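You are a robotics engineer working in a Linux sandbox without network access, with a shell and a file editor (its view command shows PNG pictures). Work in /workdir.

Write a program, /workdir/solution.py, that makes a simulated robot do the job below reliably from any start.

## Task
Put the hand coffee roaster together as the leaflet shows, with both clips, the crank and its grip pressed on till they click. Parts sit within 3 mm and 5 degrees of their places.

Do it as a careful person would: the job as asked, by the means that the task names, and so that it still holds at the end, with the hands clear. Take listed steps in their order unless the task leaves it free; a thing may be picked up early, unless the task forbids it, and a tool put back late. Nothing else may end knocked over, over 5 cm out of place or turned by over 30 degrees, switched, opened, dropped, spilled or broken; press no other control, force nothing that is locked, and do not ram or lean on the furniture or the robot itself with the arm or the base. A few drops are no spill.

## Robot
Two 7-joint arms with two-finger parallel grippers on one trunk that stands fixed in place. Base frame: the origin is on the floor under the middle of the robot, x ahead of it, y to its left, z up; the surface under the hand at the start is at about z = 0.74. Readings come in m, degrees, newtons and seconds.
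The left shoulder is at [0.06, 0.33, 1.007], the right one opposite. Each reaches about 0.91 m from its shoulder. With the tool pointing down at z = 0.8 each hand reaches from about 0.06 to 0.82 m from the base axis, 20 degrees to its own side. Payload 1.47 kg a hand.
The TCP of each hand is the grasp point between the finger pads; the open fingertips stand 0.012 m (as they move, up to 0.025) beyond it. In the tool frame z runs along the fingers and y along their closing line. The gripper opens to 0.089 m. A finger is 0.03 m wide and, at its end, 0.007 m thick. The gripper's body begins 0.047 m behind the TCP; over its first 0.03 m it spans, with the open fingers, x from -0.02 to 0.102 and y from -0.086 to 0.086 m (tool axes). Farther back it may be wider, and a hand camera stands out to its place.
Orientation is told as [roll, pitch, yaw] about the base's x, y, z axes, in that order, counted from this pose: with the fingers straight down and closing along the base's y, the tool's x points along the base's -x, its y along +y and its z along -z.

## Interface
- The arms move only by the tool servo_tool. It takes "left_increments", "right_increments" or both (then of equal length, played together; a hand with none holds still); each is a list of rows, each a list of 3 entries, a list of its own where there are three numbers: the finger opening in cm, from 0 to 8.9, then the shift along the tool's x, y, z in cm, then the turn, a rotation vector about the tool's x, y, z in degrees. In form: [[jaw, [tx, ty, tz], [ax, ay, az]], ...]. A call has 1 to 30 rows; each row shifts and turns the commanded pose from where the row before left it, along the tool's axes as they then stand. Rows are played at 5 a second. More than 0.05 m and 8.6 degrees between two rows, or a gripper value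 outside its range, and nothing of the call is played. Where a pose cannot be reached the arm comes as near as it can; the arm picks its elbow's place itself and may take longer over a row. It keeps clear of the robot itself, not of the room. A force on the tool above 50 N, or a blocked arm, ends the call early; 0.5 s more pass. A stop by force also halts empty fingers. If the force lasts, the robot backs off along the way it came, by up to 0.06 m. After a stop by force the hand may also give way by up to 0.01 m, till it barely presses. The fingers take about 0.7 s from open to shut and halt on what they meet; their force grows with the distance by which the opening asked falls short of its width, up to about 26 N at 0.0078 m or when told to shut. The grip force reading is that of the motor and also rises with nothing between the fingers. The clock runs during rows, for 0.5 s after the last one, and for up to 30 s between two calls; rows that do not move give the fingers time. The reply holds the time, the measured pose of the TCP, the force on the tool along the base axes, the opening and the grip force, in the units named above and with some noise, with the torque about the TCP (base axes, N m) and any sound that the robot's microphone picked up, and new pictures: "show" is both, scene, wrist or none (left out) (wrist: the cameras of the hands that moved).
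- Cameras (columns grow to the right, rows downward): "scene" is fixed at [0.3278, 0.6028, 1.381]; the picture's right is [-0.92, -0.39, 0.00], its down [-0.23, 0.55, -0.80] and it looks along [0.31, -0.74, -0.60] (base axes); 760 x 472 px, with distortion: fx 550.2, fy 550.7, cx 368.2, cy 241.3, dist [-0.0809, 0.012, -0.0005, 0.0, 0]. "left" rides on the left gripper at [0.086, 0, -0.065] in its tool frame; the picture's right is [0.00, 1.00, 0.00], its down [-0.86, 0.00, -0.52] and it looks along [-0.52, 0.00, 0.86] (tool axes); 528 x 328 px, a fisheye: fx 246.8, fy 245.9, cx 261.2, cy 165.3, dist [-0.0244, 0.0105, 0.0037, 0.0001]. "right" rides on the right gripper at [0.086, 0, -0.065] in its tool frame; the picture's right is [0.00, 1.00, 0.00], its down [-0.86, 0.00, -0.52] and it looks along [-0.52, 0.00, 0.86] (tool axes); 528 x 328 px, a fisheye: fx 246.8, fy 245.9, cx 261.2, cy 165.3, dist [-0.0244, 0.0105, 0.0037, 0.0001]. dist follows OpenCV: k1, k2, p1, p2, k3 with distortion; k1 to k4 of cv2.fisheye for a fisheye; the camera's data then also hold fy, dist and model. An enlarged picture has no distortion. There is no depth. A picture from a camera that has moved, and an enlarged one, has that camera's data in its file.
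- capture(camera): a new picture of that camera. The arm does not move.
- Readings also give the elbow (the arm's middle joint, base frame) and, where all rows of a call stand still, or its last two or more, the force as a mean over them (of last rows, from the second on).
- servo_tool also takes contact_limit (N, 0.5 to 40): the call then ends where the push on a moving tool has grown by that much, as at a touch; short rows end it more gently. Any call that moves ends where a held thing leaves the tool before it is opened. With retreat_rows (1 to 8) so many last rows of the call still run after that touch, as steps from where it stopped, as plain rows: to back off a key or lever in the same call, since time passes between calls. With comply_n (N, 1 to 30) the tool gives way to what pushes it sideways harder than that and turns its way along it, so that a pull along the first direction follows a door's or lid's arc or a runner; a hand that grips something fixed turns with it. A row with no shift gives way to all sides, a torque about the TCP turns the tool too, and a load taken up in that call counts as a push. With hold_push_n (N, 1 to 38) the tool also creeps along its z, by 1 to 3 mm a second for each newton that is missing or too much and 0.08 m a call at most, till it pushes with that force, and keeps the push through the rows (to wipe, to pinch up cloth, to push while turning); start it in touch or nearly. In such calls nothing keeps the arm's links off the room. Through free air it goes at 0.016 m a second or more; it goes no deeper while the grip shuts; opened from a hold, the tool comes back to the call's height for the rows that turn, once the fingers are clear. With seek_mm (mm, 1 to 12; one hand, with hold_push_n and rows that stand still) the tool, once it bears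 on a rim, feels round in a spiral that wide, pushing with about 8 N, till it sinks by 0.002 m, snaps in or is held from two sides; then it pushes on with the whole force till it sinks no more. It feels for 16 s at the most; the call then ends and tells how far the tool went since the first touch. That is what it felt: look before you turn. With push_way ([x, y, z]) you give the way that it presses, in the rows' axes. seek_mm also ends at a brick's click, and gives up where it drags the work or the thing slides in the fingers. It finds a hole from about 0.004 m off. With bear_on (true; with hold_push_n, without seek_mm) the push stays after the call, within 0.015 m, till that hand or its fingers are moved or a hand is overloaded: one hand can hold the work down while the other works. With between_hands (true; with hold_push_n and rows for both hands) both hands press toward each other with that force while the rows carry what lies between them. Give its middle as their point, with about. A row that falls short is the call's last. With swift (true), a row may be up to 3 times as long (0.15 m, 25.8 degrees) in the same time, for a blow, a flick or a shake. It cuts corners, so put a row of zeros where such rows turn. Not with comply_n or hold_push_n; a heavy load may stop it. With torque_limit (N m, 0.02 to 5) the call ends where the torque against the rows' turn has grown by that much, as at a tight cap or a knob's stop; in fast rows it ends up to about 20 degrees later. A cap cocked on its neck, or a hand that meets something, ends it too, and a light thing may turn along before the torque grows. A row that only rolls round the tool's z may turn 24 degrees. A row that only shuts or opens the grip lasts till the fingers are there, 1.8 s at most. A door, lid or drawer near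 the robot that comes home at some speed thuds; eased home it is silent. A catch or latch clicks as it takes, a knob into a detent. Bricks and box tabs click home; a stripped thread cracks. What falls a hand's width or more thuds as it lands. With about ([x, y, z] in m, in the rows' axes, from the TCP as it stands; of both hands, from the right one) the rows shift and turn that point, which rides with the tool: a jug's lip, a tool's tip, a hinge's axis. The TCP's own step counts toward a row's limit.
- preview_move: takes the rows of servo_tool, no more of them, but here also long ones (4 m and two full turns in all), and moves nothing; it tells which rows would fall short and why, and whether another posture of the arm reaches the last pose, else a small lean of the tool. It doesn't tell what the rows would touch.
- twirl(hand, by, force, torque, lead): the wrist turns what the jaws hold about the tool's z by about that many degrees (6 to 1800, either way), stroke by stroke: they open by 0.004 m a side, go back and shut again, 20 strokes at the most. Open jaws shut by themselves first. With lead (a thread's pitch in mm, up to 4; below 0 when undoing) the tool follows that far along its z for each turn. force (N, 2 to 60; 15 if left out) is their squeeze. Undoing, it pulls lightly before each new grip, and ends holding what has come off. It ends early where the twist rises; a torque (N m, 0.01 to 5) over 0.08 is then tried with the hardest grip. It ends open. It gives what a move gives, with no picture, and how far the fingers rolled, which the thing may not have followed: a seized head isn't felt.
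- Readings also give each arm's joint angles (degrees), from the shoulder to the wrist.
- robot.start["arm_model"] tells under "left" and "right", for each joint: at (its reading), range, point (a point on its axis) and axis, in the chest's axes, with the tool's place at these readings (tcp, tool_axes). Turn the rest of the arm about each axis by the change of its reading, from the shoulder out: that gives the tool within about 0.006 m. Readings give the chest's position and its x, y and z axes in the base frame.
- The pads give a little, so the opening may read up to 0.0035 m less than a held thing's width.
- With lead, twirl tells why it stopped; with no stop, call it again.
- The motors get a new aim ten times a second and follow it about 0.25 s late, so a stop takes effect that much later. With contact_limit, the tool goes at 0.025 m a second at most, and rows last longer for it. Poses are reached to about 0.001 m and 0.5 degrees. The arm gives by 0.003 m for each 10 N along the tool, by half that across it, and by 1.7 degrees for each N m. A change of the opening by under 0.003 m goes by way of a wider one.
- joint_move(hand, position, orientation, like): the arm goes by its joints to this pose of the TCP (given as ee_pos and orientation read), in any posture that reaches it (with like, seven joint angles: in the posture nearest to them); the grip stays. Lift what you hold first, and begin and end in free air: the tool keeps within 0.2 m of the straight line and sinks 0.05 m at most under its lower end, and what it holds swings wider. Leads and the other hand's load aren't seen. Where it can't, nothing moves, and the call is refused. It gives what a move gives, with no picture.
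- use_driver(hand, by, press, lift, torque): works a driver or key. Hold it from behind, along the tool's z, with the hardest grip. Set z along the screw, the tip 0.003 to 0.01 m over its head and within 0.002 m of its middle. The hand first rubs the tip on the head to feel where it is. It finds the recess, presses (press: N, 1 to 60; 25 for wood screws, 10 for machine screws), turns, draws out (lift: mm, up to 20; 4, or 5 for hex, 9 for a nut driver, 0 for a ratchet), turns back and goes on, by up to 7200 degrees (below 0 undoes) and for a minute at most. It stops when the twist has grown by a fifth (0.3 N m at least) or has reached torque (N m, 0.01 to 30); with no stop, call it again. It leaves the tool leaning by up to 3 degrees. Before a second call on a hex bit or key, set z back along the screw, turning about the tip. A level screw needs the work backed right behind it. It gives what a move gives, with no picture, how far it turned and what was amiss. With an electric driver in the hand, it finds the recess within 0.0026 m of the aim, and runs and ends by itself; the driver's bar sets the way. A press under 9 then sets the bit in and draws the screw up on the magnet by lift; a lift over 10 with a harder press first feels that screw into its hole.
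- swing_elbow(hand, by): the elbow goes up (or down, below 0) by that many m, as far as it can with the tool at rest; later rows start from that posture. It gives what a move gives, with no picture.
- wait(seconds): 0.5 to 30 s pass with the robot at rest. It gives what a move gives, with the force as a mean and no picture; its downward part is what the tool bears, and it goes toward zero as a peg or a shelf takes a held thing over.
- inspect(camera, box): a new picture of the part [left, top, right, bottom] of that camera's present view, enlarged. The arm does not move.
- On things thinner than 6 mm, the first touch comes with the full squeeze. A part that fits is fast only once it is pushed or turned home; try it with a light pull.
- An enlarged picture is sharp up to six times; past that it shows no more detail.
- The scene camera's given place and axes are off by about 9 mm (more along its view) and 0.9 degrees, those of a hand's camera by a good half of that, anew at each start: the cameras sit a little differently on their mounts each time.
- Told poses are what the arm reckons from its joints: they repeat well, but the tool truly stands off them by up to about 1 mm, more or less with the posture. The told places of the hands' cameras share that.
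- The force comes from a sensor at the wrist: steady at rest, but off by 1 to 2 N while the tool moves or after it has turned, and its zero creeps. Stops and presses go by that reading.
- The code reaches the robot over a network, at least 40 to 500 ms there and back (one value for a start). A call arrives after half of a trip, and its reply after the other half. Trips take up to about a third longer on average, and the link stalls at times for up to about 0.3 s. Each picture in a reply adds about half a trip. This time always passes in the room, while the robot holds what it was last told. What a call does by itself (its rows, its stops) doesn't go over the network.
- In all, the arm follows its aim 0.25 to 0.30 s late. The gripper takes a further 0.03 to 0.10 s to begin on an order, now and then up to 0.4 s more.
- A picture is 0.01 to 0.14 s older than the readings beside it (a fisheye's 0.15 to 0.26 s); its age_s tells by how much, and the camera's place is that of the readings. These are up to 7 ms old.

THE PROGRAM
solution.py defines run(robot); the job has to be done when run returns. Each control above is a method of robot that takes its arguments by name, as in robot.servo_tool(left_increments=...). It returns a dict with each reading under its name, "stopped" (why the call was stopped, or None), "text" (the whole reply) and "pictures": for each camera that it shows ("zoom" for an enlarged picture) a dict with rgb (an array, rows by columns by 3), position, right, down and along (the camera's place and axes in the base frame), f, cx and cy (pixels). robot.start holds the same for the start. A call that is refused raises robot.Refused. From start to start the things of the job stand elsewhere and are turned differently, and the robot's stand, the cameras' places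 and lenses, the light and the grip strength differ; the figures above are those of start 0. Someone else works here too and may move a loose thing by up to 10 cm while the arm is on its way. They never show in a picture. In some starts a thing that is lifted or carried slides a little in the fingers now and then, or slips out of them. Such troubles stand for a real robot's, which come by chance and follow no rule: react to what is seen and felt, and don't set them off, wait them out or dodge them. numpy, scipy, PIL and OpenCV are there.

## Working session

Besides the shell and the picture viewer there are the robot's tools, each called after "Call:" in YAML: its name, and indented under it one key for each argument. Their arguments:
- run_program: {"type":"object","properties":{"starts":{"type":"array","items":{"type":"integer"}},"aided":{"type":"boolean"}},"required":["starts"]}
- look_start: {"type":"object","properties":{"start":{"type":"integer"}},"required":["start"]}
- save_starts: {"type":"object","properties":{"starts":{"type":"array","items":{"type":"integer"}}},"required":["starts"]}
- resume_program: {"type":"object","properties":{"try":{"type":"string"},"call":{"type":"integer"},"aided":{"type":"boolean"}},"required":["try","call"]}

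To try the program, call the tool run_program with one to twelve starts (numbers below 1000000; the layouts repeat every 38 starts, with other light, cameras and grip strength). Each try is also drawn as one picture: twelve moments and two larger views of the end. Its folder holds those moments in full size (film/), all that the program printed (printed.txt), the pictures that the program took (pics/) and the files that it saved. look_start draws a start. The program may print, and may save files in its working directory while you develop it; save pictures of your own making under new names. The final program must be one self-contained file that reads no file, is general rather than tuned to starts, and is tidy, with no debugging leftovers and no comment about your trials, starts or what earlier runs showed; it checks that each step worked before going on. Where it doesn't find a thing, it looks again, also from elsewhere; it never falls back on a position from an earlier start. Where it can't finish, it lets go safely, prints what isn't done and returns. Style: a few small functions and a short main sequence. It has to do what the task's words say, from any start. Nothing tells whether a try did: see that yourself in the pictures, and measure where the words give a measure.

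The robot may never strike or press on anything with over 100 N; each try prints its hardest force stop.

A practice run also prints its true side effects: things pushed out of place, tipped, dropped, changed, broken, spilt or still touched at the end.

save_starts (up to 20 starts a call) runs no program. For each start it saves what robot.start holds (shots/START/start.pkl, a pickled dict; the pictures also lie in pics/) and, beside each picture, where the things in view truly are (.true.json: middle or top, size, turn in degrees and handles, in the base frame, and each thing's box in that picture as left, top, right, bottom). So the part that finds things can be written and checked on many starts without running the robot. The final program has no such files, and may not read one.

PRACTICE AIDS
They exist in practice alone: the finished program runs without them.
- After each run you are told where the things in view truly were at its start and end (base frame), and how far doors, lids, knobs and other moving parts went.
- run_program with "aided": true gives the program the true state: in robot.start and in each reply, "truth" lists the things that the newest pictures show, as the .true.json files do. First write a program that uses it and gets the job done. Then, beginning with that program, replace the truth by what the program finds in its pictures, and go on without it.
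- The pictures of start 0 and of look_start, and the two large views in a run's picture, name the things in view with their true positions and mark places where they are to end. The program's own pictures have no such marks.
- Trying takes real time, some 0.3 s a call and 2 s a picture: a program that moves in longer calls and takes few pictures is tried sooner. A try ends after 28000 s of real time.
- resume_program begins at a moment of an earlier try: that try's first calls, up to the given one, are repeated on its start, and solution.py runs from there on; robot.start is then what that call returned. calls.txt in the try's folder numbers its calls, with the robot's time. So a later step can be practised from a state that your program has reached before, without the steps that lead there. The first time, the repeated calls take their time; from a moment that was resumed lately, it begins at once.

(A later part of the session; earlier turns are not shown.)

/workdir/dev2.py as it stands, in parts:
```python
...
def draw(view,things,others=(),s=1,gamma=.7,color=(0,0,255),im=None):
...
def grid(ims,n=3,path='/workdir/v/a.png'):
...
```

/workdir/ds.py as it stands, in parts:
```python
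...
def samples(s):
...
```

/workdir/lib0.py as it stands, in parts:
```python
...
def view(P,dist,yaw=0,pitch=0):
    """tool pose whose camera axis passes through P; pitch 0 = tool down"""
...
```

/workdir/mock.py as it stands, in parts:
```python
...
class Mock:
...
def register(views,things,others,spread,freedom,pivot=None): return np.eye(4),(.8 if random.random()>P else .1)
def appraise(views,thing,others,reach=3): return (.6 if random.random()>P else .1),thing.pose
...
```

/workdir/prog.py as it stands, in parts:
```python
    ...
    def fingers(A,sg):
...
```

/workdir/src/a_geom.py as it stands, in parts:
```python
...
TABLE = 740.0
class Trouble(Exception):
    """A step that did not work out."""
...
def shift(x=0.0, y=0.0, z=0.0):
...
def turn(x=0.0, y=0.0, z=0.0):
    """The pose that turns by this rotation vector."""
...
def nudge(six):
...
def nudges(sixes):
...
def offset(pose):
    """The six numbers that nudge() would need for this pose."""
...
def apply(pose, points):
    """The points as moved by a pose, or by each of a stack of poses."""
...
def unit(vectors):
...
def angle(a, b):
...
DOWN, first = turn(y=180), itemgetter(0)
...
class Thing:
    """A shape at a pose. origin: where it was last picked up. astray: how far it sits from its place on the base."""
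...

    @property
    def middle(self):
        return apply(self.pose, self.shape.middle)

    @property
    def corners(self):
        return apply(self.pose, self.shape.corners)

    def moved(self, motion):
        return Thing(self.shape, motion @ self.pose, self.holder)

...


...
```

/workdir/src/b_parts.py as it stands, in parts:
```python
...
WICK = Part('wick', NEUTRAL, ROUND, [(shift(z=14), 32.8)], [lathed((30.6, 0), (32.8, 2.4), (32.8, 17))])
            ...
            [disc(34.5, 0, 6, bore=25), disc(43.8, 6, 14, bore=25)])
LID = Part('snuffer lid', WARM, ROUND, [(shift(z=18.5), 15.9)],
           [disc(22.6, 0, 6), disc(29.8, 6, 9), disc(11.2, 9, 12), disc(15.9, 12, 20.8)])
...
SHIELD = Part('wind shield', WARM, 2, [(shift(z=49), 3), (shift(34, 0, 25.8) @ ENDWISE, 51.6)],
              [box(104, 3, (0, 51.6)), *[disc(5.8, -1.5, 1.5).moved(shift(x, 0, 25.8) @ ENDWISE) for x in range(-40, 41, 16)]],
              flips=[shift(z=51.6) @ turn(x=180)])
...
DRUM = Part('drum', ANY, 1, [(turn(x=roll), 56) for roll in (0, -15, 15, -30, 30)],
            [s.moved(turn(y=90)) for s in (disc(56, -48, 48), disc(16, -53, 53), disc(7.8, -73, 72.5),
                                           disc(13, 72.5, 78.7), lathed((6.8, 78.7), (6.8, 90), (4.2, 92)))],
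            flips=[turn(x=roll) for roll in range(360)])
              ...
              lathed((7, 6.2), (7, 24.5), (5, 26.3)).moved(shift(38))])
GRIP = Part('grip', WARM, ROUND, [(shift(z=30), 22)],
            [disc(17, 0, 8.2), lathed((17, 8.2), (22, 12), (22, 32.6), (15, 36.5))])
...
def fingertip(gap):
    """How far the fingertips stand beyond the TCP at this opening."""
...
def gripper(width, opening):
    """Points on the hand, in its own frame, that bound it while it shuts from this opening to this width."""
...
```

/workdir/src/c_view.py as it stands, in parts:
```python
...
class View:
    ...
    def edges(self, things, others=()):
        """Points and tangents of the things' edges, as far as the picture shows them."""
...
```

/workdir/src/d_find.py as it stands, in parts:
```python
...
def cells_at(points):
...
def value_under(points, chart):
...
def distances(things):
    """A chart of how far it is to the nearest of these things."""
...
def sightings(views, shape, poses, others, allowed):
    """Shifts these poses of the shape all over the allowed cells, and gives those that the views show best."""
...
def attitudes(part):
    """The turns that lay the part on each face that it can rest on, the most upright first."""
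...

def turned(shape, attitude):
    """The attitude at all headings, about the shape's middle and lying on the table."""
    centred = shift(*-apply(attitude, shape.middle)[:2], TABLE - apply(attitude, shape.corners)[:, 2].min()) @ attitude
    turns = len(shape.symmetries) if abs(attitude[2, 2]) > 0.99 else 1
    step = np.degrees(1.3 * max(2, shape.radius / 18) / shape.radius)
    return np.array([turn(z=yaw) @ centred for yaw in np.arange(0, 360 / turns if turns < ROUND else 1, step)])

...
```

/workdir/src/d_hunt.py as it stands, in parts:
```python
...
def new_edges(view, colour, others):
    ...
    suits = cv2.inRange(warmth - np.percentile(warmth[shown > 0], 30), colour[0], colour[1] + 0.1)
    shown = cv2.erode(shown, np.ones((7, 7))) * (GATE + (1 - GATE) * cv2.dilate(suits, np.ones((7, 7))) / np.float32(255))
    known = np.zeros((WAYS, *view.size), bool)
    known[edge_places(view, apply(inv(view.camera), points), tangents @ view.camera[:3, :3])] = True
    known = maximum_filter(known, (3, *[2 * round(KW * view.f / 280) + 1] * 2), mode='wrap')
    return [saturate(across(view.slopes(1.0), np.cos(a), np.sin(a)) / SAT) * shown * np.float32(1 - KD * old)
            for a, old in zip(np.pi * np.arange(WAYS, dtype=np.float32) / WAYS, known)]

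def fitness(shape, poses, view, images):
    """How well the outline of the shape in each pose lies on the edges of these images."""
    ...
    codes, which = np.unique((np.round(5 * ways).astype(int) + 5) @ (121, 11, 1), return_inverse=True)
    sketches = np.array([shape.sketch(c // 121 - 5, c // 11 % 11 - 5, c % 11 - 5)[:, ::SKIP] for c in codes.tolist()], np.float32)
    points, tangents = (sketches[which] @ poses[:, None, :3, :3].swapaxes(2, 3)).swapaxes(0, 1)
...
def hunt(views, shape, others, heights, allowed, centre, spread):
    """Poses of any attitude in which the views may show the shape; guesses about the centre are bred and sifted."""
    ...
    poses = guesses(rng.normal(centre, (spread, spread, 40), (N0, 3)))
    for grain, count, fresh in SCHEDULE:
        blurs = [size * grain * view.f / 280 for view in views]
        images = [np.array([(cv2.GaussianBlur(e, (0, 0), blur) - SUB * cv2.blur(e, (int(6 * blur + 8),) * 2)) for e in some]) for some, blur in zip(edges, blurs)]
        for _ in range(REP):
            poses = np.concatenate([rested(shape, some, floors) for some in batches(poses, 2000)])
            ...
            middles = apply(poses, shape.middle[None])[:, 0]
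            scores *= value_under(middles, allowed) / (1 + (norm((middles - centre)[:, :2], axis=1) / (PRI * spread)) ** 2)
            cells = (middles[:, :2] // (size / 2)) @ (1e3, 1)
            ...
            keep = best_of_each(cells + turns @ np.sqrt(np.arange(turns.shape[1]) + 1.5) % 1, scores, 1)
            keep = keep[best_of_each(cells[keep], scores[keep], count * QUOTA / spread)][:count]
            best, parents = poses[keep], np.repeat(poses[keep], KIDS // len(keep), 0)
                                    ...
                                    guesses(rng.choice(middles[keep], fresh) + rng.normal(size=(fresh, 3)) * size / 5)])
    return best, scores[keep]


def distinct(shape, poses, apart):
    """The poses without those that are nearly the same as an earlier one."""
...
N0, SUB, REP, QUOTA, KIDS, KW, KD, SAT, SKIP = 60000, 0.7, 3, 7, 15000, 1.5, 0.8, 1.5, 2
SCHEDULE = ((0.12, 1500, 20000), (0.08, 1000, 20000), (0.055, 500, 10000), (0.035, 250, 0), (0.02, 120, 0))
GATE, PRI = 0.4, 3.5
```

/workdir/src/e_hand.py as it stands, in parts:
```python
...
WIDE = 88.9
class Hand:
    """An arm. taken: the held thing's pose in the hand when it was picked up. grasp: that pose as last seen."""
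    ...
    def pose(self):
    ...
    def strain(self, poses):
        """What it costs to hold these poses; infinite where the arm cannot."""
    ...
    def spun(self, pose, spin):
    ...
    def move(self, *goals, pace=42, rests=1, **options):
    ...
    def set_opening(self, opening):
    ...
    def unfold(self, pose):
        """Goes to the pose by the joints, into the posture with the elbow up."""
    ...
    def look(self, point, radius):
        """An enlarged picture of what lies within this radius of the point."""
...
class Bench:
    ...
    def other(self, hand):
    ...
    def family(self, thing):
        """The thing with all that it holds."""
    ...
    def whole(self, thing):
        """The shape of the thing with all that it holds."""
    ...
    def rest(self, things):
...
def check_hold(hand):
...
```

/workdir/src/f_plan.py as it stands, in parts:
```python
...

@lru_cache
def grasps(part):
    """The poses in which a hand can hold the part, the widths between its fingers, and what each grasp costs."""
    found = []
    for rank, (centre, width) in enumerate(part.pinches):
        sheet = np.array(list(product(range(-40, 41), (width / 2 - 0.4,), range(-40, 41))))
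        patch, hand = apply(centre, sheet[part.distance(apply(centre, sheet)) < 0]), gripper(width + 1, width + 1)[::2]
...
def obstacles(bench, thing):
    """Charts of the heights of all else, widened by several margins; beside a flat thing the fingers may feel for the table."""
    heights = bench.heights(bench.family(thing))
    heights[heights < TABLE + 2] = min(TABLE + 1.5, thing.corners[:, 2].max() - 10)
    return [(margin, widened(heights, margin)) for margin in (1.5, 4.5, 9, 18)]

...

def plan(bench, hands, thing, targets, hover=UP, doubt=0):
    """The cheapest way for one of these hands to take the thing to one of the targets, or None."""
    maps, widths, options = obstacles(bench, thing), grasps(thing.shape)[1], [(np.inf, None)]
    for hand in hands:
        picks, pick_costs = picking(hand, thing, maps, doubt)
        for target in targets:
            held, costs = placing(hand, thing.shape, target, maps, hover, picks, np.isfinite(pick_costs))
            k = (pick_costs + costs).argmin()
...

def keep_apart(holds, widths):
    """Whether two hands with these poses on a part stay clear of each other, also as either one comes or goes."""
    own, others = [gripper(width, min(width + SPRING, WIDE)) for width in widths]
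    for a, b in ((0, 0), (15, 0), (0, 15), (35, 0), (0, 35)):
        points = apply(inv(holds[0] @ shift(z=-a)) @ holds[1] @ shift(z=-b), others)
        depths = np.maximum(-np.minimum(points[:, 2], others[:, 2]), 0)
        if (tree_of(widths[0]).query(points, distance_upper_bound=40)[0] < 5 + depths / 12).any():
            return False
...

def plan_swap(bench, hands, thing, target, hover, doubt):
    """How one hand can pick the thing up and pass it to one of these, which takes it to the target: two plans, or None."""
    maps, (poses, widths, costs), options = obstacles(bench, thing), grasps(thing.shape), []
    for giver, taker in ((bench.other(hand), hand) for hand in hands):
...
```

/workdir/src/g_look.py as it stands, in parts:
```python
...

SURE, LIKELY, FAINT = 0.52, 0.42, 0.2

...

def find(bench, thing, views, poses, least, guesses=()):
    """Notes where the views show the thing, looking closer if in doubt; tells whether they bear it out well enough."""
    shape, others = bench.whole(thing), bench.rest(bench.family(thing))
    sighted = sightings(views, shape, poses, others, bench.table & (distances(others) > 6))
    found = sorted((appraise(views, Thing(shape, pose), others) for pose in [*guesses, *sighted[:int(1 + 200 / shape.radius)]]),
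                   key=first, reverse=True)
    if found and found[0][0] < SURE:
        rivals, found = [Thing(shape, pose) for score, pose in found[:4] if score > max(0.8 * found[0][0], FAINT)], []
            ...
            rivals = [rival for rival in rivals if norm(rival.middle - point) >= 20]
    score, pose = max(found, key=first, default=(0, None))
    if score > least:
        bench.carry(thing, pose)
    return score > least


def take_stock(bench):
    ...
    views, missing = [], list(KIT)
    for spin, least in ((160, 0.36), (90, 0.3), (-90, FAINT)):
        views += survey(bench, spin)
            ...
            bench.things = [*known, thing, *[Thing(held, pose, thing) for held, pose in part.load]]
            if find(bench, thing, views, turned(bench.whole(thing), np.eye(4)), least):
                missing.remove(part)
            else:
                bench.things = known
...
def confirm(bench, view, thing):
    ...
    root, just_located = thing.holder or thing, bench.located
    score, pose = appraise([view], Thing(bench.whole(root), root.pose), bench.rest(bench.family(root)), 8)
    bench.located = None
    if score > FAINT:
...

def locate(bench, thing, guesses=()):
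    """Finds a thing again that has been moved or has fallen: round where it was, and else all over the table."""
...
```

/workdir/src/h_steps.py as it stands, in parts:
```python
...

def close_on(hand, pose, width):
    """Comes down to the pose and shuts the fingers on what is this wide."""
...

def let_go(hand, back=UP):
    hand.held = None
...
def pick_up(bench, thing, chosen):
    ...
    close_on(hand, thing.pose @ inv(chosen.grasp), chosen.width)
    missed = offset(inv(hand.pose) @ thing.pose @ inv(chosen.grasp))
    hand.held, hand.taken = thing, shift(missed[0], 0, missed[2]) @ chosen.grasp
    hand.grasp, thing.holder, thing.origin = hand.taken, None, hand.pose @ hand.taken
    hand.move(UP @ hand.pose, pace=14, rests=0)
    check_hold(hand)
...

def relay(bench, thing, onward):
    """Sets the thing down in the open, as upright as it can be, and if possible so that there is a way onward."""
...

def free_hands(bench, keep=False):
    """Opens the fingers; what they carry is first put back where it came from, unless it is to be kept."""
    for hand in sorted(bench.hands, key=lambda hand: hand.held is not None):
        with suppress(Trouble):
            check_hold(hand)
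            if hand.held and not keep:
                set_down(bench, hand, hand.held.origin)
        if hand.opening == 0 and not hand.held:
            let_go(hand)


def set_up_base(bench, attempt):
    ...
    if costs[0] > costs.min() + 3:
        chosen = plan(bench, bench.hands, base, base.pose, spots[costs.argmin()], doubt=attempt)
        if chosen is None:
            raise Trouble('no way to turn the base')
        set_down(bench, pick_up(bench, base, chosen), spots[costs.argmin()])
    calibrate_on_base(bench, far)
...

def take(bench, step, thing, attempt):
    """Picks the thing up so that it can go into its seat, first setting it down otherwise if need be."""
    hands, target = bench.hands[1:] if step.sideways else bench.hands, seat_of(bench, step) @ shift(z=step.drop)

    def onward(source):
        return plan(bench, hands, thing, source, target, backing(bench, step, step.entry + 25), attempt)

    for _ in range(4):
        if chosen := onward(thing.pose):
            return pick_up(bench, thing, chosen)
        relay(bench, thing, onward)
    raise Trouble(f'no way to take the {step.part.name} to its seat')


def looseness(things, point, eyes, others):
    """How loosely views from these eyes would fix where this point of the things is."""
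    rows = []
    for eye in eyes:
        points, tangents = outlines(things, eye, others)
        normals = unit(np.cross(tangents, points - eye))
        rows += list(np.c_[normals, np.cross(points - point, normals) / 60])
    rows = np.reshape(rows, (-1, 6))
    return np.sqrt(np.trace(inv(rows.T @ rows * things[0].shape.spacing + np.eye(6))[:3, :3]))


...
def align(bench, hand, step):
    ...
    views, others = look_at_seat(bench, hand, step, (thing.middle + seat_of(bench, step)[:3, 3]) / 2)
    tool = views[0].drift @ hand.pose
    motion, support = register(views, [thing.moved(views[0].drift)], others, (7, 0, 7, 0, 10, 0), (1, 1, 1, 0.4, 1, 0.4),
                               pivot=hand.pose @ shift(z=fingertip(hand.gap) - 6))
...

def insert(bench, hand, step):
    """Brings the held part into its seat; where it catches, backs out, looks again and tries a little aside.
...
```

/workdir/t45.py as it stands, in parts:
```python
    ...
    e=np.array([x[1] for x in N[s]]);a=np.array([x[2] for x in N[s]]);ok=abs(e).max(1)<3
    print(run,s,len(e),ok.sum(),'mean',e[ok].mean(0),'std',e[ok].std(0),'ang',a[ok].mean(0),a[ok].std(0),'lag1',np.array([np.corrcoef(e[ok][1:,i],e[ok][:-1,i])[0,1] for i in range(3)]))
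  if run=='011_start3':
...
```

```bash
cd /workdir && python3 - <<'EOF'
p='src/f_plan.py';s=open(p).read()
s=s.replace('''def plan(bench, hands, thing, targets, hover=UP, doubt=0):
    """The cheapest way for one of these hands to take the thing to one of the targets, or None."""
    maps, widths, options = obstacles(bench, thing), grasps(thing.shape)[1], [(np.inf, None)]
''','''def plan(hands, thing, maps, targets, hover=UP, doubt=0):
    """The cheapest way for one of these hands to take the thing to one of the targets, or None."""
    widths, options = grasps(thing.shape)[1], [(np.inf, None)]
''')
s=s.replace('''def plan_swap(bench, hands, thing, target, hover, doubt):''','''def plan_swap(bench, hands, thing, maps, target, hover, doubt):''')
s=s.replace('''    maps, (poses, widths, costs), options = obstacles(bench, thing), grasps(thing.shape), []''','''    (poses, widths, costs), options = grasps(thing.shape), []''')
s=s.replace('''    own, others = [gripper(width, min(width + SPRING, WIDE)) for width in widths]
''','''    tree, others = outer_hand(widths[0]), outer_hand(widths[1]).data
''').replace('tree_of(widths[0]).query','tree.query')
s=s.replace('''@lru_cache
def tree_of(width):
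    return KDTree(gripper(width, min(width + SPRING, WIDE)))


''','')
s=s.replace('''def keep_apart(''','''@lru_cache
def outer_hand(width):
    return KDTree(gripper(width, min(width + SPRING, WIDE)))


def keep_apart(''')
s+='''

def plan_relay(bench, thing, maps, onward, doubt):
    """A way to set the thing down in the open, as upright as can be and with a way onward; it may have to topple into place."""
    zones = [np.array([shift(x, side * y) for x, y in product(range(360, 621, 20), range(0, 261, 20))]) for side in (-1, 1)]
    for attitude in attitudes(thing.shape):
        lying, spots = centred(thing.shape, attitude), []
        for zone, yaw in product(zones, range(0, 360, 45)):
            room = open_spots(bench, thing, zone @ turn(z=yaw) @ lying)
            if room.max() > 15:
                spots.append(zone[np.argmax(np.minimum(room, 60) - norm(zone[:, :2, 3] - (470, 0), axis=1) / 8)] @ turn(z=yaw))
        *footprint, height = np.ptp(apply(attitude, thing.shape.corners), axis=0)
        spots = ([spot for spot in spots if onward(spot @ lying)] or spots) if height < 4 * min(footprint) else []
        for lean, gap in ((0, 0), (14, 2), (22, 8)):
            leans = [centred(thing.shape, turn(*way) @ attitude) for way in {(lean, 0), (-lean, 0), (0, lean), (0, -lean)}]
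            targets = [shift(z=gap) @ spot @ leaning for spot, leaning in product(spots, leans)]
            if chosen := plan(bench.hands, thing, maps, targets, UP, doubt):
                return chosen
'''
open(p,'w').write(s)
p='src/d_find.py';s=open(p).read()
s=s.replace('''def turned(shape, attitude):
    """The attitude at all headings, about the shape's middle and lying on the table."""
    centred = shift(*-apply(attitude, shape.middle)[:2], TABLE - apply(attitude, shape.corners)[:, 2].min()) @ attitude
''','''def centred(shape, attitude):
    """The shape's pose when it lies on the table in this attitude, with its middle over the origin."""
    return shift(*-apply(attitude, shape.middle)[:2], TABLE - apply(attitude, shape.corners)[:, 2].min()) @ attitude


def turned(shape, attitude):
    """That pose at all headings."""
''').replace("turn(z=yaw) @ centred for yaw","turn(z=yaw) @ centred(shape, attitude) for yaw")
open(p,'w').write(s)
p='src/b_parts.py';s=open(p).read()
s=s.replace("[(shift(z=18.5), 15.9)],","[(shift(z=18.5), 15.9), (shift(z=7.5), 29.8)],")
s=s.replace("[(shift(z=30), 22)],","[(shift(z=30), 22), (shift(z=14), 22)],")
open(p,'w').write(s)
EOF
cat > t69.py <<'EOF'
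# planning on the practice-drop data set
exec(open('mock.py').read().split("if __name__")[0])
exec(open('ds.py').read().split("exec(open('t32.py').read())")[1])
def show_plan(c): return f"{c.hand.side[0]} w{c.width:.0f} tilt{angle(c.pick[:3,2],np.array([0,0,-1])):.0f}"
for s in map(int,sys.argv[1:]):
    A=pickle.load(open(f'ap_{s}.pkl','rb'));done={}
    for d in samples(s):
        b=d['bench'];th=b.things[d['i']];m=Mock();m.bench=b;b.hands=[Hand(m,h) for h in('left','right')]
        for h in b.hands: h.unfold(h.spun(shift(310,420*h.sign,1000)@DOWN,-120*h.sign))
        if d['k'] not in A: continue
        ok=[p for _,p in A[d['k']] if norm(apply(p,th.shape.middle)-d['true'])<4 and (th.shape in (SHIELD,WICK,DRUM) or abs(angle(p[:3,2],np.array([0,0,1.]))-d['tilt'])<15)]
        if not ok: continue
        b.things=[t for i,t in enumerate(b.things) if i not in done];done[d['i']]=1
        th.holder=None;th.pose=max((ok[0]@f for f in th.shape.flips),key=lambda p:p[2,2]).astype(float);step=LEAFLET[d['k']]
        t0=time.time();hands=b.hands[1:] if step.sideways else b.hands;target=b.base.pose@step.seat@shift(z=step.drop);hover=backing(b,step,step.entry+25);maps=obstacles(b,th)
        row=f"{s} {d['k']} {th.shape.name[:7]} z{d['true'][2]-740:.0f} t{d['tilt']:.0f}: "
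        if c:=plan(hands,th,maps,[target],hover):
            if d['tilt']<4: continue
            row+='direct '+show_plan(c)+f" place {angle((target@inv(c.grasp))[:3,2],-target[:3,2]):.0f}"
        else:
            if c:=plan_swap(b,hands,th,maps,target,hover,0): row+='SWAP '+show_plan(c[0])+f" -> w{c[1].width:.0f} place {angle((target@inv(c[1].grasp))[:3,2],-target[:3,2]):.0f}; "
            row+='%.0fs '%(time.time()-t0)
            c=plan_relay(b,th,maps,lambda p:plan(hands,Thing(th.shape,p),maps,[target],hover),0)
            row+='RELAY '+show_plan(c)+f" to {angle(c.target[:3,2],np.array([0,0,1])):.0f} tilt{angle((c.target@inv(c.grasp))[:3,2],np.array([0,0,-1])):.0f}" if c else 'no relay'
        print(row,'%.0fs'%(time.time()-t0),flush=True)
EOF
export OMP_NUM_THREADS=1 OPENBLAS_NUM_THREADS=1; (timeout 330 python3 t69.py 12 0 2 9 15 18 > o1.txt 2>&1 & timeout 330 python3 t69.py 16 5 10 13 17 19 > o2.txt 2>&1; wait); cat o1.txt o2.txt
```

```text
12 2 wick z9 t180: direct l w33 tilt1 place 0 1s
12 5 stand z21 t71: direct r w44 tilt72 place 0 1s
12 7 wind sh z20 t90: SWAP r w52 tilt23 -> w3 place 0; 1s RELAY l w52 tilt17 to 90 tilt34 4s
12 9 bearing z7 t90: direct l w30 tilt12 place 80 1s
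12 12 clip z8 t90: direct l w44 tilt20 place 70 0s
12 14 crank z9 t90: 2s RELAY r w55 tilt40 to 22 tilt28 5s
0 2 wick z9 t180: direct l w33 tilt0 place 0 1s
0 3 flame r z43 t24: direct l w44 tilt26 place 0 1s
0 4 snuffer z32 t120: 1s no relay 76s
0 7 wind sh z36 t4: direct r w3 tilt5 place 0 0s
0 8 wind sh z45 t11: direct r w3 tilt11 place 0 0s
0 12 clip z9 t180: SWAP l w44 tilt11 -> w16 place 0; 1s RELAY r w44 tilt19 to 90 tilt70 9s
0 14 crank z9 t90: 2s RELAY l w55 tilt4 to 22 tilt68 6s
2 8 wind sh z1 t90: SWAP l w52 tilt1 -> w3 place 10; 1s RELAY l w52 tilt1 to 90 tilt0 4s
2 9 bearing z7 t90: direct l w30 tilt12 place 80 0s
2 10 bearing z8 t180: SWAP l w15 tilt50 -> w15 place 50; 2s RELAY l w15 tilt50 to 104 tilt26 11s
9 14 crank z9 t90: 2s RELAY l w55 tilt4 to 22 tilt68 4s
15 2 wick z26 t0: 3s no relay 85s
15 5 stand z23 t69: direct r w72 tilt48 place 20 0s
15 8 wind sh z45 t11: direct l w3 tilt11 place 0 0s
15 12 clip z9 t180: SWAP r w16 tilt59 -> w16 place 50; 1s RELAY r w16 tilt59 to 90 tilt30 9s
15 13 clip z8 t90: direct r w44 tilt9 place 80 0s
15 14 crank z9 t90: 0s RELAY r w55 tilt72 to 14 tilt6 2s
18 7 wind sh z1 t90: 0s no relay 3s
18 8 wind sh z32 t4: direct l w3 tilt11 place 10 0s
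18 10 bearing z7 t90: 3s RELAY l w30 tilt20 to 14 tilt56 6s
18 14 crank z13 t0: 1s RELAY l w20 tilt10 to 0 tilt10 2s
16 6 stand z14 t93: 1s no relay 6s
16 7 wind sh z32 t5: direct l w3 tilt5 place 0 1s
16 8 wind sh z7 t78: 1s no relay 5s
16 9 bearing z7 t90: direct l w30 tilt20 place 70 1s
16 12 clip z9 t180: SWAP r w16 tilt0 -> w44 place 0; 1s RELAY l w44 tilt10 to 104 tilt66 8s
16 13 clip z47 t112: 0s no relay 17s
16 14 crank z14 t151: 1s no relay 14s
5 5 stand z19 t106: direct l w72 tilt76 place 30 0s
5 6 stand z4 t90: direct r w44 tilt40 place 50 0s
5 8 wind sh z1 t90: SWAP l w52 tilt0 -> w3 place 0; 0s RELAY l w52 tilt0 to 90 tilt0 2s
5 13 clip z8 t90: direct l w44 tilt15 place 80 0s
5 14 crank z9 t90: 1s RELAY r w55 tilt4 to 22 tilt68 4s
10 4 snuffer z11 t0: 2s no relay 84s
10 7 wind sh z45 t11: direct r w3 tilt11 place 0 0s
10 8 wind sh z15 t89: SWAP l w52 tilt5 -> w3 place 0; 1s RELAY l w52 tilt55 to 90 tilt56 5s
10 14 crank z13 t0: 1s RELAY l w20 tilt30 to 0 tilt30 3s
13 3 flame r z7 t0: 2s RELAY l w44 tilt5 to 0 tilt0 20s
13 7 wind sh z1 t90: SWAP l w52 tilt1 -> w3 place 0; 1s RELAY l w52 tilt1 to 90 tilt0 2s
13 14 crank z9 t90: 2s RELAY l w55 tilt3 to 22 tilt68 5s
17 8 wind sh z17 t102: SWAP l w52 tilt17 -> w3 place 0; 1s RELAY l w52 tilt17 to 90 tilt14 3s
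17 12 clip z32 t153: SWAP r w16 tilt32 -> w16 place 0; 0s RELAY r w16 tilt32 to 90 tilt30 11s
17 14 crank z9 t90: 0s no relay 15s
19 8 wind sh z45 t10: direct r w3 tilt0 place 10 0s
19 9 bearing z24 t116: 1s no relay 18s
19 10 bearing z8 t0: 2s RELAY r w30 tilt20 to 0 tilt20 6s
19 14 crank z9 t90: 0s RELAY r w55 tilt3 to 22 tilt68 4s
```

```bash
cd /workdir && cat > t70.py <<'EOF'
exec(open('ds.py').read())
ims=[]
for s,k in ((0,4),(18,7),(16,6),(16,8),(16,13),(16,14),(10,4),(17,14),(19,9)):
    A=pickle.load(open(f'ap_{s}.pkl','rb'));d=[d for d in samples(s) if d['k']==k][0];b=d['bench'];th=b.things[d['i']]
    th.pose=[p for _,p in A[k] if norm(apply(p,th.shape.middle)-d['true'])<4][0]
    ims.append(cv2.resize(draw(d['close'][0],[th],b.rest([th])),(400,400)))
grid(ims,3)
EOF
python3 t70.py
```

```text
(no output)
```

View /workdir/v/a.png

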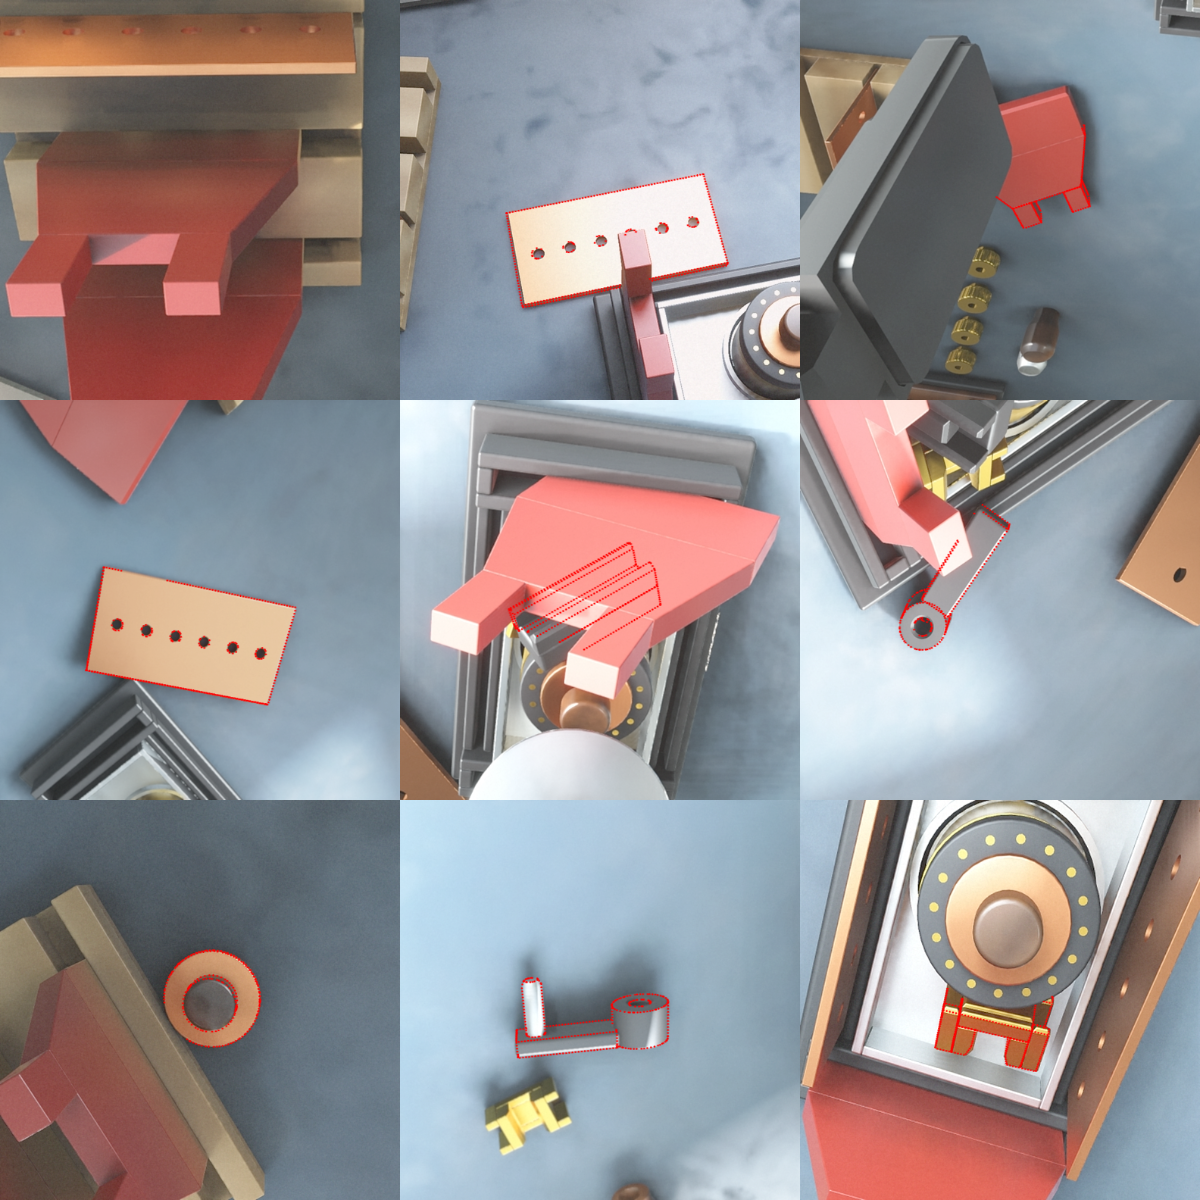

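```bash
cd /workdir && cat > t71.py <<'EOF'
exec(open('mock.py').read().split("if __name__")[0])
exec(open('ds.py').read().split("exec(open('t32.py').read())")[1])
ims=[]
for s,k in ((18,7),(16,8),(16,14),(10,4),(17,14),(13,3)):
    A=pickle.load(open(f'ap_{s}.pkl','rb'));S=samples(s);d=[d for d in S if d['k']==k][0];b=d['bench'];th=b.things[d['i']]
    b.things=[t for i,t in enumerate(b.things) if i not in [e['i'] for e in S if e['k']<k]]
    th.pose=[p for _,p in A[k] if norm(apply(p,th.shape.middle)-d['true'])<4][0].astype(float);th.holder=None
    maps=obstacles(b,th);P,W,C=grasps(th.shape);E=(th.pose@th.shape.symmetries)[:,None]@P;dn=E[...,2,2]<-.1
    st=np.min([np.maximum(h.strain(E),h.strain(UP@E)) for h in b.hands],0)
    print(s,k,th.middle,th.pose[2,:3],'down',dn.sum(),'able',(np.isfinite(st)&dn).sum(),'free',[np.isfinite(picking(h,th,maps,0)[1]).sum() for h in b.hands])
    im=show(b);c=cells_at(th.middle);im=np.pad(im,((100,100),(100,100),(0,0)))[c[1]:c[1]+200,c[0]:c[0]+200];ims.append(cv2.resize(im,(400,400)))
grid(ims,3)
EOF
python3 t71.py
```

```text
18 7 [681.16 107.45 740.62] [-0.01  1.   -0.03] down 838 able 782 free [np.int64(0), np.int64(0)]
16 8 [559.65  67.31 747.07] [ 0.01 -0.98  0.21] down 1496 able 1198 free [np.int64(0), np.int64(0)]
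16 14 [557.26 -51.84 751.92] [ 0.44  0.12 -0.89] down 1502 able 1192 free [np.int64(0), np.int64(0)]
10 4 [696.88 167.59 751.37] [0. 0. 1.] down 9672 able 5754 free [np.int64(0), np.int64(0)]
17 14 [ 462.24 -188.58  747.84] [-0.07  1.    0.01] down 758 able 335 free [np.int64(0), np.int64(0)]
13 3 [367.49 197.36 748.51] [-0.04 -0.07  1.  ] down 8226 able 3891 free [np.int64(51), np.int64(0)]
```

View /workdir/v/a.png

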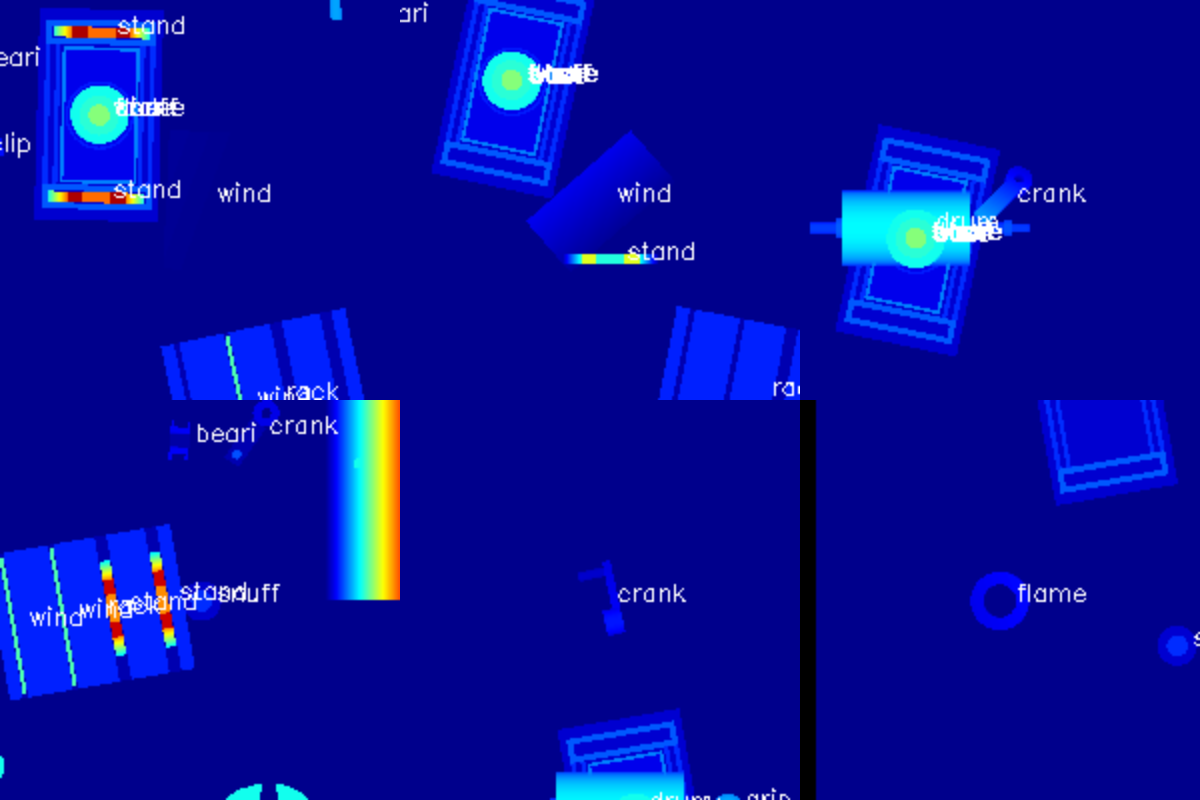

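```bash
cd /workdir && python3 - <<'EOF'
p='src/f_plan.py';s=open(p).read()
s=s.replace('''    """Charts of the heights of all else, widened by several margins; beside a flat thing the fingers may feel for the table."""
    heights = bench.heights(bench.family(thing))
    heights[heights < TABLE + 2] = min(TABLE + 1.5, thing.corners[:, 2].max() - 10)
''','''    """Charts of the heights of all else, widened by several margins; beside a fallen thing the fingers may feel for the table."""
    heights = bench.heights(bench.family(thing))
    if not thing.upright:
        heights[heights < TABLE + 2] = min(TABLE - 1, thing.corners[:, 2].max() - 10)
''')
s=s.replace('''        for target in targets:
''','''        for target in targets if np.isfinite(pick_costs).any() else ():
''')
s+='''

def plan_shove(bench, thing, maps):
    """A hand, its pose beside the thing, and the stroke with which its shut fingers push that towards open table."""
    rng, count, points = np.random.default_rng(), 2000, apply(thing.pose, thing.shape.points[::4])
    ways, aside = unit(rng.normal(size=(count, 3)) * (1, 1, 0)), rng.normal(size=(count, 1)) * thing.shape.radius / 4
    tips = thing.middle + ways * (((thing.corners - thing.middle) @ ways.T).min(0)[:, None] - 22) + aside * np.cross(ways, (0, 0, 1))
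    poses = nudges(np.c_[tips, rng.normal(size=(count, 3)) * (14, 14, 0)]) @ rng.choice(BEARINGS[:36], count)
    poses[:, :3, 3] = tips - fingertip(0) * poses[:, :3, 2]
    hand, others, lifts, costs = apply(poses, gripper(0, 0)[::3]), maps[0][1], [], abs(aside[:, 0]) / 10
    for heights, way in ((widened(bench.heights([]), 4) - 2, 0), *[(others, way) for way in range(0, 71, 14)]):
        lifts.append((value_under(hand + way * ways[:, None], heights) + 1 - hand[..., 2]).max(1))
        costs += 40 * (value_under(points + 0.7 * way * ways[:, None], others) > points[:, 2] + 5).mean(1)
    poses[:, 2, 3] += (lift := np.max(lifts, axis=0))
    costs += np.where(lift < 1, lift / 5, np.inf) - np.minimum(open_spots(bench, thing, nudges(np.c_[48 * ways, 0 * ways]) @ thing.pose), 40) / 4
    costs = np.array([costs + np.maximum(hand.strain(poses), hand.strain(UP @ poses)) for hand in bench.hands])
    if np.isinf(costs.min()):
        raise Trouble(f'the fingers do not get at the {thing.shape.name}')
    side, k = np.unravel_index(costs.argmin(), costs.shape)
    return bench.hands[side], poses[k], shift(*70 * ways[k])
'''
open(p,'w').write(s)

p='src/a_geom.py';s=open(p).read()
s=s.replace('''    def moved(self, motion):
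        return Thing(''','''    @property
    def upright(self):
        return self.pose[2, 2] > 0.985

    def moved(self, motion):
        return Thing(''')
open(p,'w').write(s)

p='src/d_hunt.py';s=open(p).read()
s=s[:s.index('\n\nN0, SUB')]
s=s.replace('(GATE + (1 - GATE) *','(0.4 + 0.6 *').replace('round(KW * view.f / 280)','round(view.f / 187)').replace('/ SAT)','/ 1.5)').replace('1 - KD * old','1 - 0.8 * old')
s=s.replace('[:, ::SKIP]','[:, ::2]').replace('(N0, 3)','(60000, 3)').replace('range(REP)','range(3)').replace('(PRI * spread)','(3.5 * spread)').replace('count * QUOTA / spread','7 * count / spread').replace('KIDS //','15000 //')
s=s.replace('''        blurs = [size * grain * view.f / 280 for view in views]
        images = [np.array([(cv2.GaussianBlur(e, (0, 0), blur) - SUB * cv2.blur(e, (int(6 * blur + 8),) * 2)) for e in some]) for some, blur in zip(edges, blurs)]
''','''        images = [softened(some, size * grain * view.f / 280) for some, view in zip(edges, views)]
''')
s=s.replace('for grain, count, fresh in SCHEDULE:','for grain, count, fresh in ((0.12, 1500, 20000), (0.08, 1000, 20000), (0.055, 500, 10000), (0.035, 250, 0), (0.02, 120, 0)):')
s=s.replace('''def fitness(''','''def softened(images, blur):
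    return np.array([cv2.GaussianBlur(image, (0, 0), blur) - 0.7 * cv2.blur(image, (int(6 * blur + 8),) * 2) for image in images])


def fitness(''')
s=s.replace('    return best, scores[keep]\n','    return best.astype(float)\n')
s+='''

def recognise(views, shape, others, poses, guesses):
    """The score and pose of the one among these poses that the views bear out best; likely guesses count for more."""
    def merit(entry):
        return (entry[0] - 0.15) * np.sqrt(sum(len(view.edges([Thing(shape, entry[1])], others)[0]) for view in views))

    found = [appraise(views, Thing(shape, pose), others, 2, 5) for pose in distinct(shape, poses, 0.3 * shape.radius)[:10]]
    found += [(1.15 * score, pose) for score, pose in (appraise(views, Thing(shape, guess), others, 5) for guess in guesses)]
    score, pose = max(found, key=merit)
    pose = max((pose @ flip for flip in shape.flips), key=lambda pose: pose[2, 2])
    return score, shift(z=max(TABLE - apply(pose, shape.corners)[:, 2].min(), 0)) @ pose
'''
open(p,'w').write(s)

p='src/g_look.py';s=open(p).read()
s=s.replace('''def find(bench, thing, views, poses, least, guesses=()):
    """Notes where the views show the thing, looking closer if in doubt; tells whether they bear it out well enough."""
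    shape, others = bench.whole(thing), bench.rest(bench.family(thing))
    sighted = sightings(views, shape, poses, others, bench.table & (distances(others) > 6))
    found = sorted((appraise(views, Thing(shape, pose), others) for pose in [*guesses, *sighted[:int(1 + 200 / shape.radius)]]),
                   key=first, reverse=True)
''','''def find(bench, thing, views, poses):
    """The score and pose with which the views show the thing standing on the table, looking closer if in doubt."""
    shape, others = bench.whole(thing), bench.rest(bench.family(thing))
    sighted = sightings(views, shape, poses, others, bench.table & (distances(others) > 6))
    found = sorted((appraise(views, Thing(shape, pose), others) for pose in sighted[:int(1 + 200 / shape.radius)]),
                   key=first, reverse=True)
''')
s=s.replace('''    score, pose = max(found, key=first, default=(0, None))
    if score > least:
        bench.carry(thing, pose)
    return score > least
''','''    return max(found, key=first, default=(0, None))
''')
s=s.replace('''            if find(bench, thing, views, turned(bench.whole(thing), np.eye(4)), least):
                missing.remove(part)
''','''            score, pose = find(bench, thing, views, turned(bench.whole(thing), np.eye(4)))
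            if score > least:
                bench.carry(thing, pose)
                missing.remove(part)
''')
s=s.replace('''    score, pose = appraise([view], Thing(bench.whole(root), root.pose), bench.rest(bench.family(root)), 8)
''','''    score, pose = appraise([view], Thing(bench.whole(root), root.pose), bench.rest(bench.family(root)), 3 if just_located is root else 8)
''')
s=s[:s.index('def locate(')]+'''def find_again(bench, thing, views):
    """The score and pose with which the views show a thing that still stands upright."""
    shape = bench.whole(thing)
    found = appraise(views, Thing(shape, thing.pose), bench.rest(bench.family(thing)), 8)
    poses = turned(shape, np.eye(4))
    poses = poses[poses[:, :3, 0] @ thing.pose[:3, 0] > 0] if thing is bench.base else poses
    return found if found[0] > LIKELY else max(found, find(bench, thing, views, poses), key=first)


def find_fallen(bench, thing, views, centre, guesses):
    """The score and pose with which close views show the thing in any attitude, at the likeliest places of these views."""
    shape, others, heights, found = thing.shape, bench.rest([thing]), bench.heights([thing]), [(0, None)]
    guessed = [appraise(views, Thing(shape, guess), others, 8) for guess in guesses]
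    poses = [*[pose for score, pose in sorted(guessed, key=first, reverse=True) if score > GOOD],
             *hunt(views, shape, others, heights, bench.table, centre, 70)]
    places = apply(np.array(poses), shape.middle[None])[:, 0]
    for place in places[~np.tril(cdist(places, places) < 15 + shape.radius / 3, -1).any(1)][:3]:
        if max(found, key=first)[0] < LIKELY and (close := look_around(bench, place, shape.radius + 35)):
            near = [pose for _, pose in guessed if norm(apply(pose, shape.middle) - place) < 25]
            found.append(recognise(close, shape, others, hunt(close, shape, others, heights, bench.table, place, 10), near))
    return max(found, key=first)


def locate(bench, thing, guesses=()):
    """Finds a thing again that has been moved or has fallen: round where it was, and then ever farther off."""
    can_fall = thing.shape.pinches and thing is not bench.base
    guesses, found = [guess for guess in (thing.pose, thing.origin, *guesses) if guess is not None], [(0, None)]
    centres = sorted(product((390, 540, 690), range(-320, 321, 160)), key=lambda centre: norm(thing.middle[:2] - centre))
    for tries, centre in enumerate([thing.middle[:2], *centres]):
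        centre, least = np.r_[centre, TABLE + 20], max(GOOD - 0.02 * tries, 0.25)
        views = look_around(bench, centre, 150)
        if views and (thing.origin is None or not can_fall):
            found.append(find_again(bench, thing, views))
        if views and can_fall and max(found, key=first)[0] < LIKELY:
            found.append(find_fallen(bench, thing, views, centre, guesses))
        score, pose = max(found, key=first)
        if score > least:
            bench.located = thing
            return bench.carry(thing, pose)
    raise Trouble(f'the {thing.shape.name} is lost')
'''
s=s.replace('SURE, LIKELY, FAINT = 0.52, 0.42, 0.2','SURE, LIKELY, GOOD, FAINT = 0.52, 0.42, 0.36, 0.2').replace('((160, 0.36), (90','((160, GOOD), (90')
open(p,'w').write(s)

p='src/h_steps.py';s=open(p).read()
a=s.index('def close_on');b=s.index('def let_go')
s=s[:a]+'''def close_on(hand, pose, width, near=shift(z=22)):
    """Comes to the pose by way of this shift and shuts the fingers on what is this wide; their tips may touch the table."""
    hand.move(near @ pose, pace=25, rests=0)
    if hand.move(pose, pace=5, contact_limit=5):
        hand.move(pose)
    elif apply(hand.pose, gripper(hand.gap, hand.gap))[:, 2].min() > TABLE + 1.5:
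        raise Trouble('the fingers met something on their way')
    hand.width = width
    hand.set_opening(0)
    if not max(width - 4, 1) < hand.gap < width + 2.5:
        raise Trouble(f'the fingers hold {hand.gap:.0f} mm instead of {width:.0f} mm')


def note_hold(hand, thing, grasp):
    missed = offset(inv(hand.pose) @ thing.pose @ inv(grasp))
    hand.held, hand.taken = thing, shift(missed[0], 0, missed[2]) @ grasp
    hand.grasp = hand.taken


def withdrawal(pose, distance):
    """The shift that draws a hand at this pose back along its fingers."""
    return shift(*-distance * pose[:3, 2])


'''+s[b:]
s=s.replace('''    missed = offset(inv(hand.pose) @ thing.pose @ inv(chosen.grasp))
    hand.held, hand.taken = thing, shift(missed[0], 0, missed[2]) @ chosen.grasp
    hand.grasp, thing.holder, thing.origin = hand.taken, None, hand.pose @ hand.taken
''','''    note_hold(hand, thing, chosen.grasp)
    thing.holder, thing.origin = None, hand.pose @ hand.taken
''')
a=s.index('def relay(');b=s.index('def free_hands')
s=s[:a]+'''def seen_grasp(hand, views, others):
    """The held thing's pose in the hand as the views show it; it may have slid and turned between the fingers."""
    thing, tool = hand.held, views[0].drift @ hand.pose
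    motion, support = register(views, [Thing(thing.shape, tool @ hand.taken)], set(others) - {thing}, (7, 0, 7, 0, 10, 0),
                               (1, 1, 1, 0.4, 1, 0.4), pivot=hand.pose @ shift(z=fingertip(hand.gap) - 6))
    if support < 0.3:
        raise Trouble(f'the {thing.shape.name} is not in the fingers as it was')
    slide = inv(tool) @ motion @ tool
    hand.grasp = nudge(offset(slide) * (1, 0, 1, 0, 1, 0)) @ hand.taken
    return slide @ hand.taken


def hand_over(bench, thing, giving, taking):
    """One hand picks the thing up and holds it out, and the other takes it."""
    giver, taker = pick_up(bench, thing, giving), taking.hand
    travel(bench, giver, giving.target @ inv(giver.grasp))
    pose, taker.opening = thing.pose @ inv(taking.grasp), min(taking.width + SLACK, WIDE)
    travel(bench, taker, withdrawal(pose, 60) @ pose)
    views = [hand.look(thing.middle, 85) for hand in (giver, taker)]
    check_hold(giver)
    thing.pose = giver.pose @ seen_grasp(giver, views, views[0].limbs)
    pose = thing.pose @ inv(taking.grasp)
    close_on(taker, pose, taking.width, withdrawal(pose, 35))
    note_hold(taker, thing, taking.grasp)
    let_go(giver, withdrawal(giver.pose, 70))
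    return taker


def shove(bench, thing, hand, pose, stroke):
    """Pushes the thing along the table with shut fingers."""
    park(bench, bench.other(hand))
    hand.opening = 0
    travel(bench, hand, UP @ pose)
    if not hand.move(pose, pace=5, contact_limit=4):
        hand.move(shift(z=2) @ hand.pose)
    start = hand.pose
    hand.move(stroke @ start, pace=5, contact_limit=8)
    hand.move(UP @ start, pace=20)
    thing.pose, thing.holder, thing.origin = shift(*0.6 * stroke[:3, 3]) @ thing.pose, None, thing.pose


'''+s[b:]
s=s.replace('''    for hand in sorted(bench.hands, key=lambda hand: hand.held is not None):
        with suppress(Trouble):
            check_hold(hand)
            if hand.held and not keep:
                set_down(bench, hand, hand.held.origin)
        if hand.opening == 0 and not hand.held:
            let_go(hand)
''','''    for hand in sorted(bench.hands, key=lambda hand: hand.held is not None):
        with suppress(Trouble):
            check_hold(hand)
            if hand.held and not keep:
                set_down(bench, hand, hand.held.origin)
        if hand.opening == 0 and not hand.held:
            let_go(hand, withdrawal(hand.pose, 60) if hand.pose[2, 3] > 950 else UP)
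''')
s=s.replace("chosen = plan(bench, bench.hands, base, base.pose, spots[costs.argmin()], doubt=attempt)","chosen = plan(bench.hands, base, obstacles(bench, base), [spots[costs.argmin()]], doubt=attempt)")
s=s.replace("set_down(bench, pick_up(bench, base, chosen), spots[costs.argmin()])","set_down(bench, pick_up(bench, base, chosen), chosen.target)")
a=s.index('def take(');b=s.index('def looseness')
s=s[:a]+'''def take(bench, step, thing, attempt):
    """Gets the thing into a hand so that it can go into its seat; it may first have to be passed on, laid otherwise or pushed clear."""
    hands, target = bench.hands[1:] if step.sideways else bench.hands, seat_of(bench, step) @ shift(z=step.drop)
    hover, maps = backing(bench, step, step.entry + 25), None

    def onward(source):
        return plan(hands, Thing(thing.shape, source), maps, [target], hover, attempt)

    for _ in range(5):
        maps, upright = obstacles(bench, thing), thing.upright
        if chosen := onward(thing.pose):
            return pick_up(bench, thing, chosen)
        if not upright and (plans := plan_swap(bench, hands, thing, maps, target, hover, attempt)):
            return hand_over(bench, thing, *plans)
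        if chosen := plan_relay(bench, thing, maps, onward, attempt):
            set_down(bench, pick_up(bench, thing, chosen), chosen.target)
        else:
            shove(bench, thing, *plan_shove(bench, thing, maps))
        if not (chosen and upright):
            locate(bench, thing)
    raise Trouble(f'no way to take the {step.part.name} to its seat')


'''+s[b:]
a=s.index("    tool = views[0].drift @ hand.pose\n    motion, support = register(views, [thing.moved");b=s.index('def insert(')
s=s[:a]+'''    return inv(views[0].drift) @ seat_of(bench, step) @ shift(z=step.drop) @ inv(seen_grasp(hand, views, others))


'''+s[b:]
open(p,'w').write(s)
EOF
grep -n "def align" -A 9 src/h_steps.py; grep -n "def outlines" -A 12 src/a_geom.py
```

```text
266:def align(bench, hand, step):
267-    """The pose of the hand at which the held part would be in its seat, as both cameras see the two."""
268-    hand.grasp, thing = hand.taken, hand.held
269-    check_hold(hand)
270-    views, others = look_at_seat(bench, hand, step, (thing.middle + seat_of(bench, step)[:3, 3]) / 2)
271-    return inv(views[0].drift) @ seat_of(bench, step) @ shift(z=step.drop) @ inv(seen_grasp(hand, views, others))
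272-
273-
274-def insert(bench, hand, step):
275-    """Brings the held part into its seat; where it catches, backs out, looks again and tries a little aside.
250:def outlines(things, eye, others=()):
251-    """Points and tangents of the things' edges that the eye sees past the others."""
252-    found = []
253-    for thing in things:
254-        points, tangents = thing.shape.outline(apply(inv(thing.pose), eye))
255-        points, tangents = apply(thing.pose, points), tangents @ thing.pose[:3, :3].T
256-        seen = np.ones(len(points), bool)
257-        for other in {*things, *others} - {thing}:
258-            seen[seen] = ~other.hides(points[seen], eye)
259-        found.append(np.hstack([points, tangents])[seen])
260-    return np.hsplit(np.concatenate(found), 2)
```

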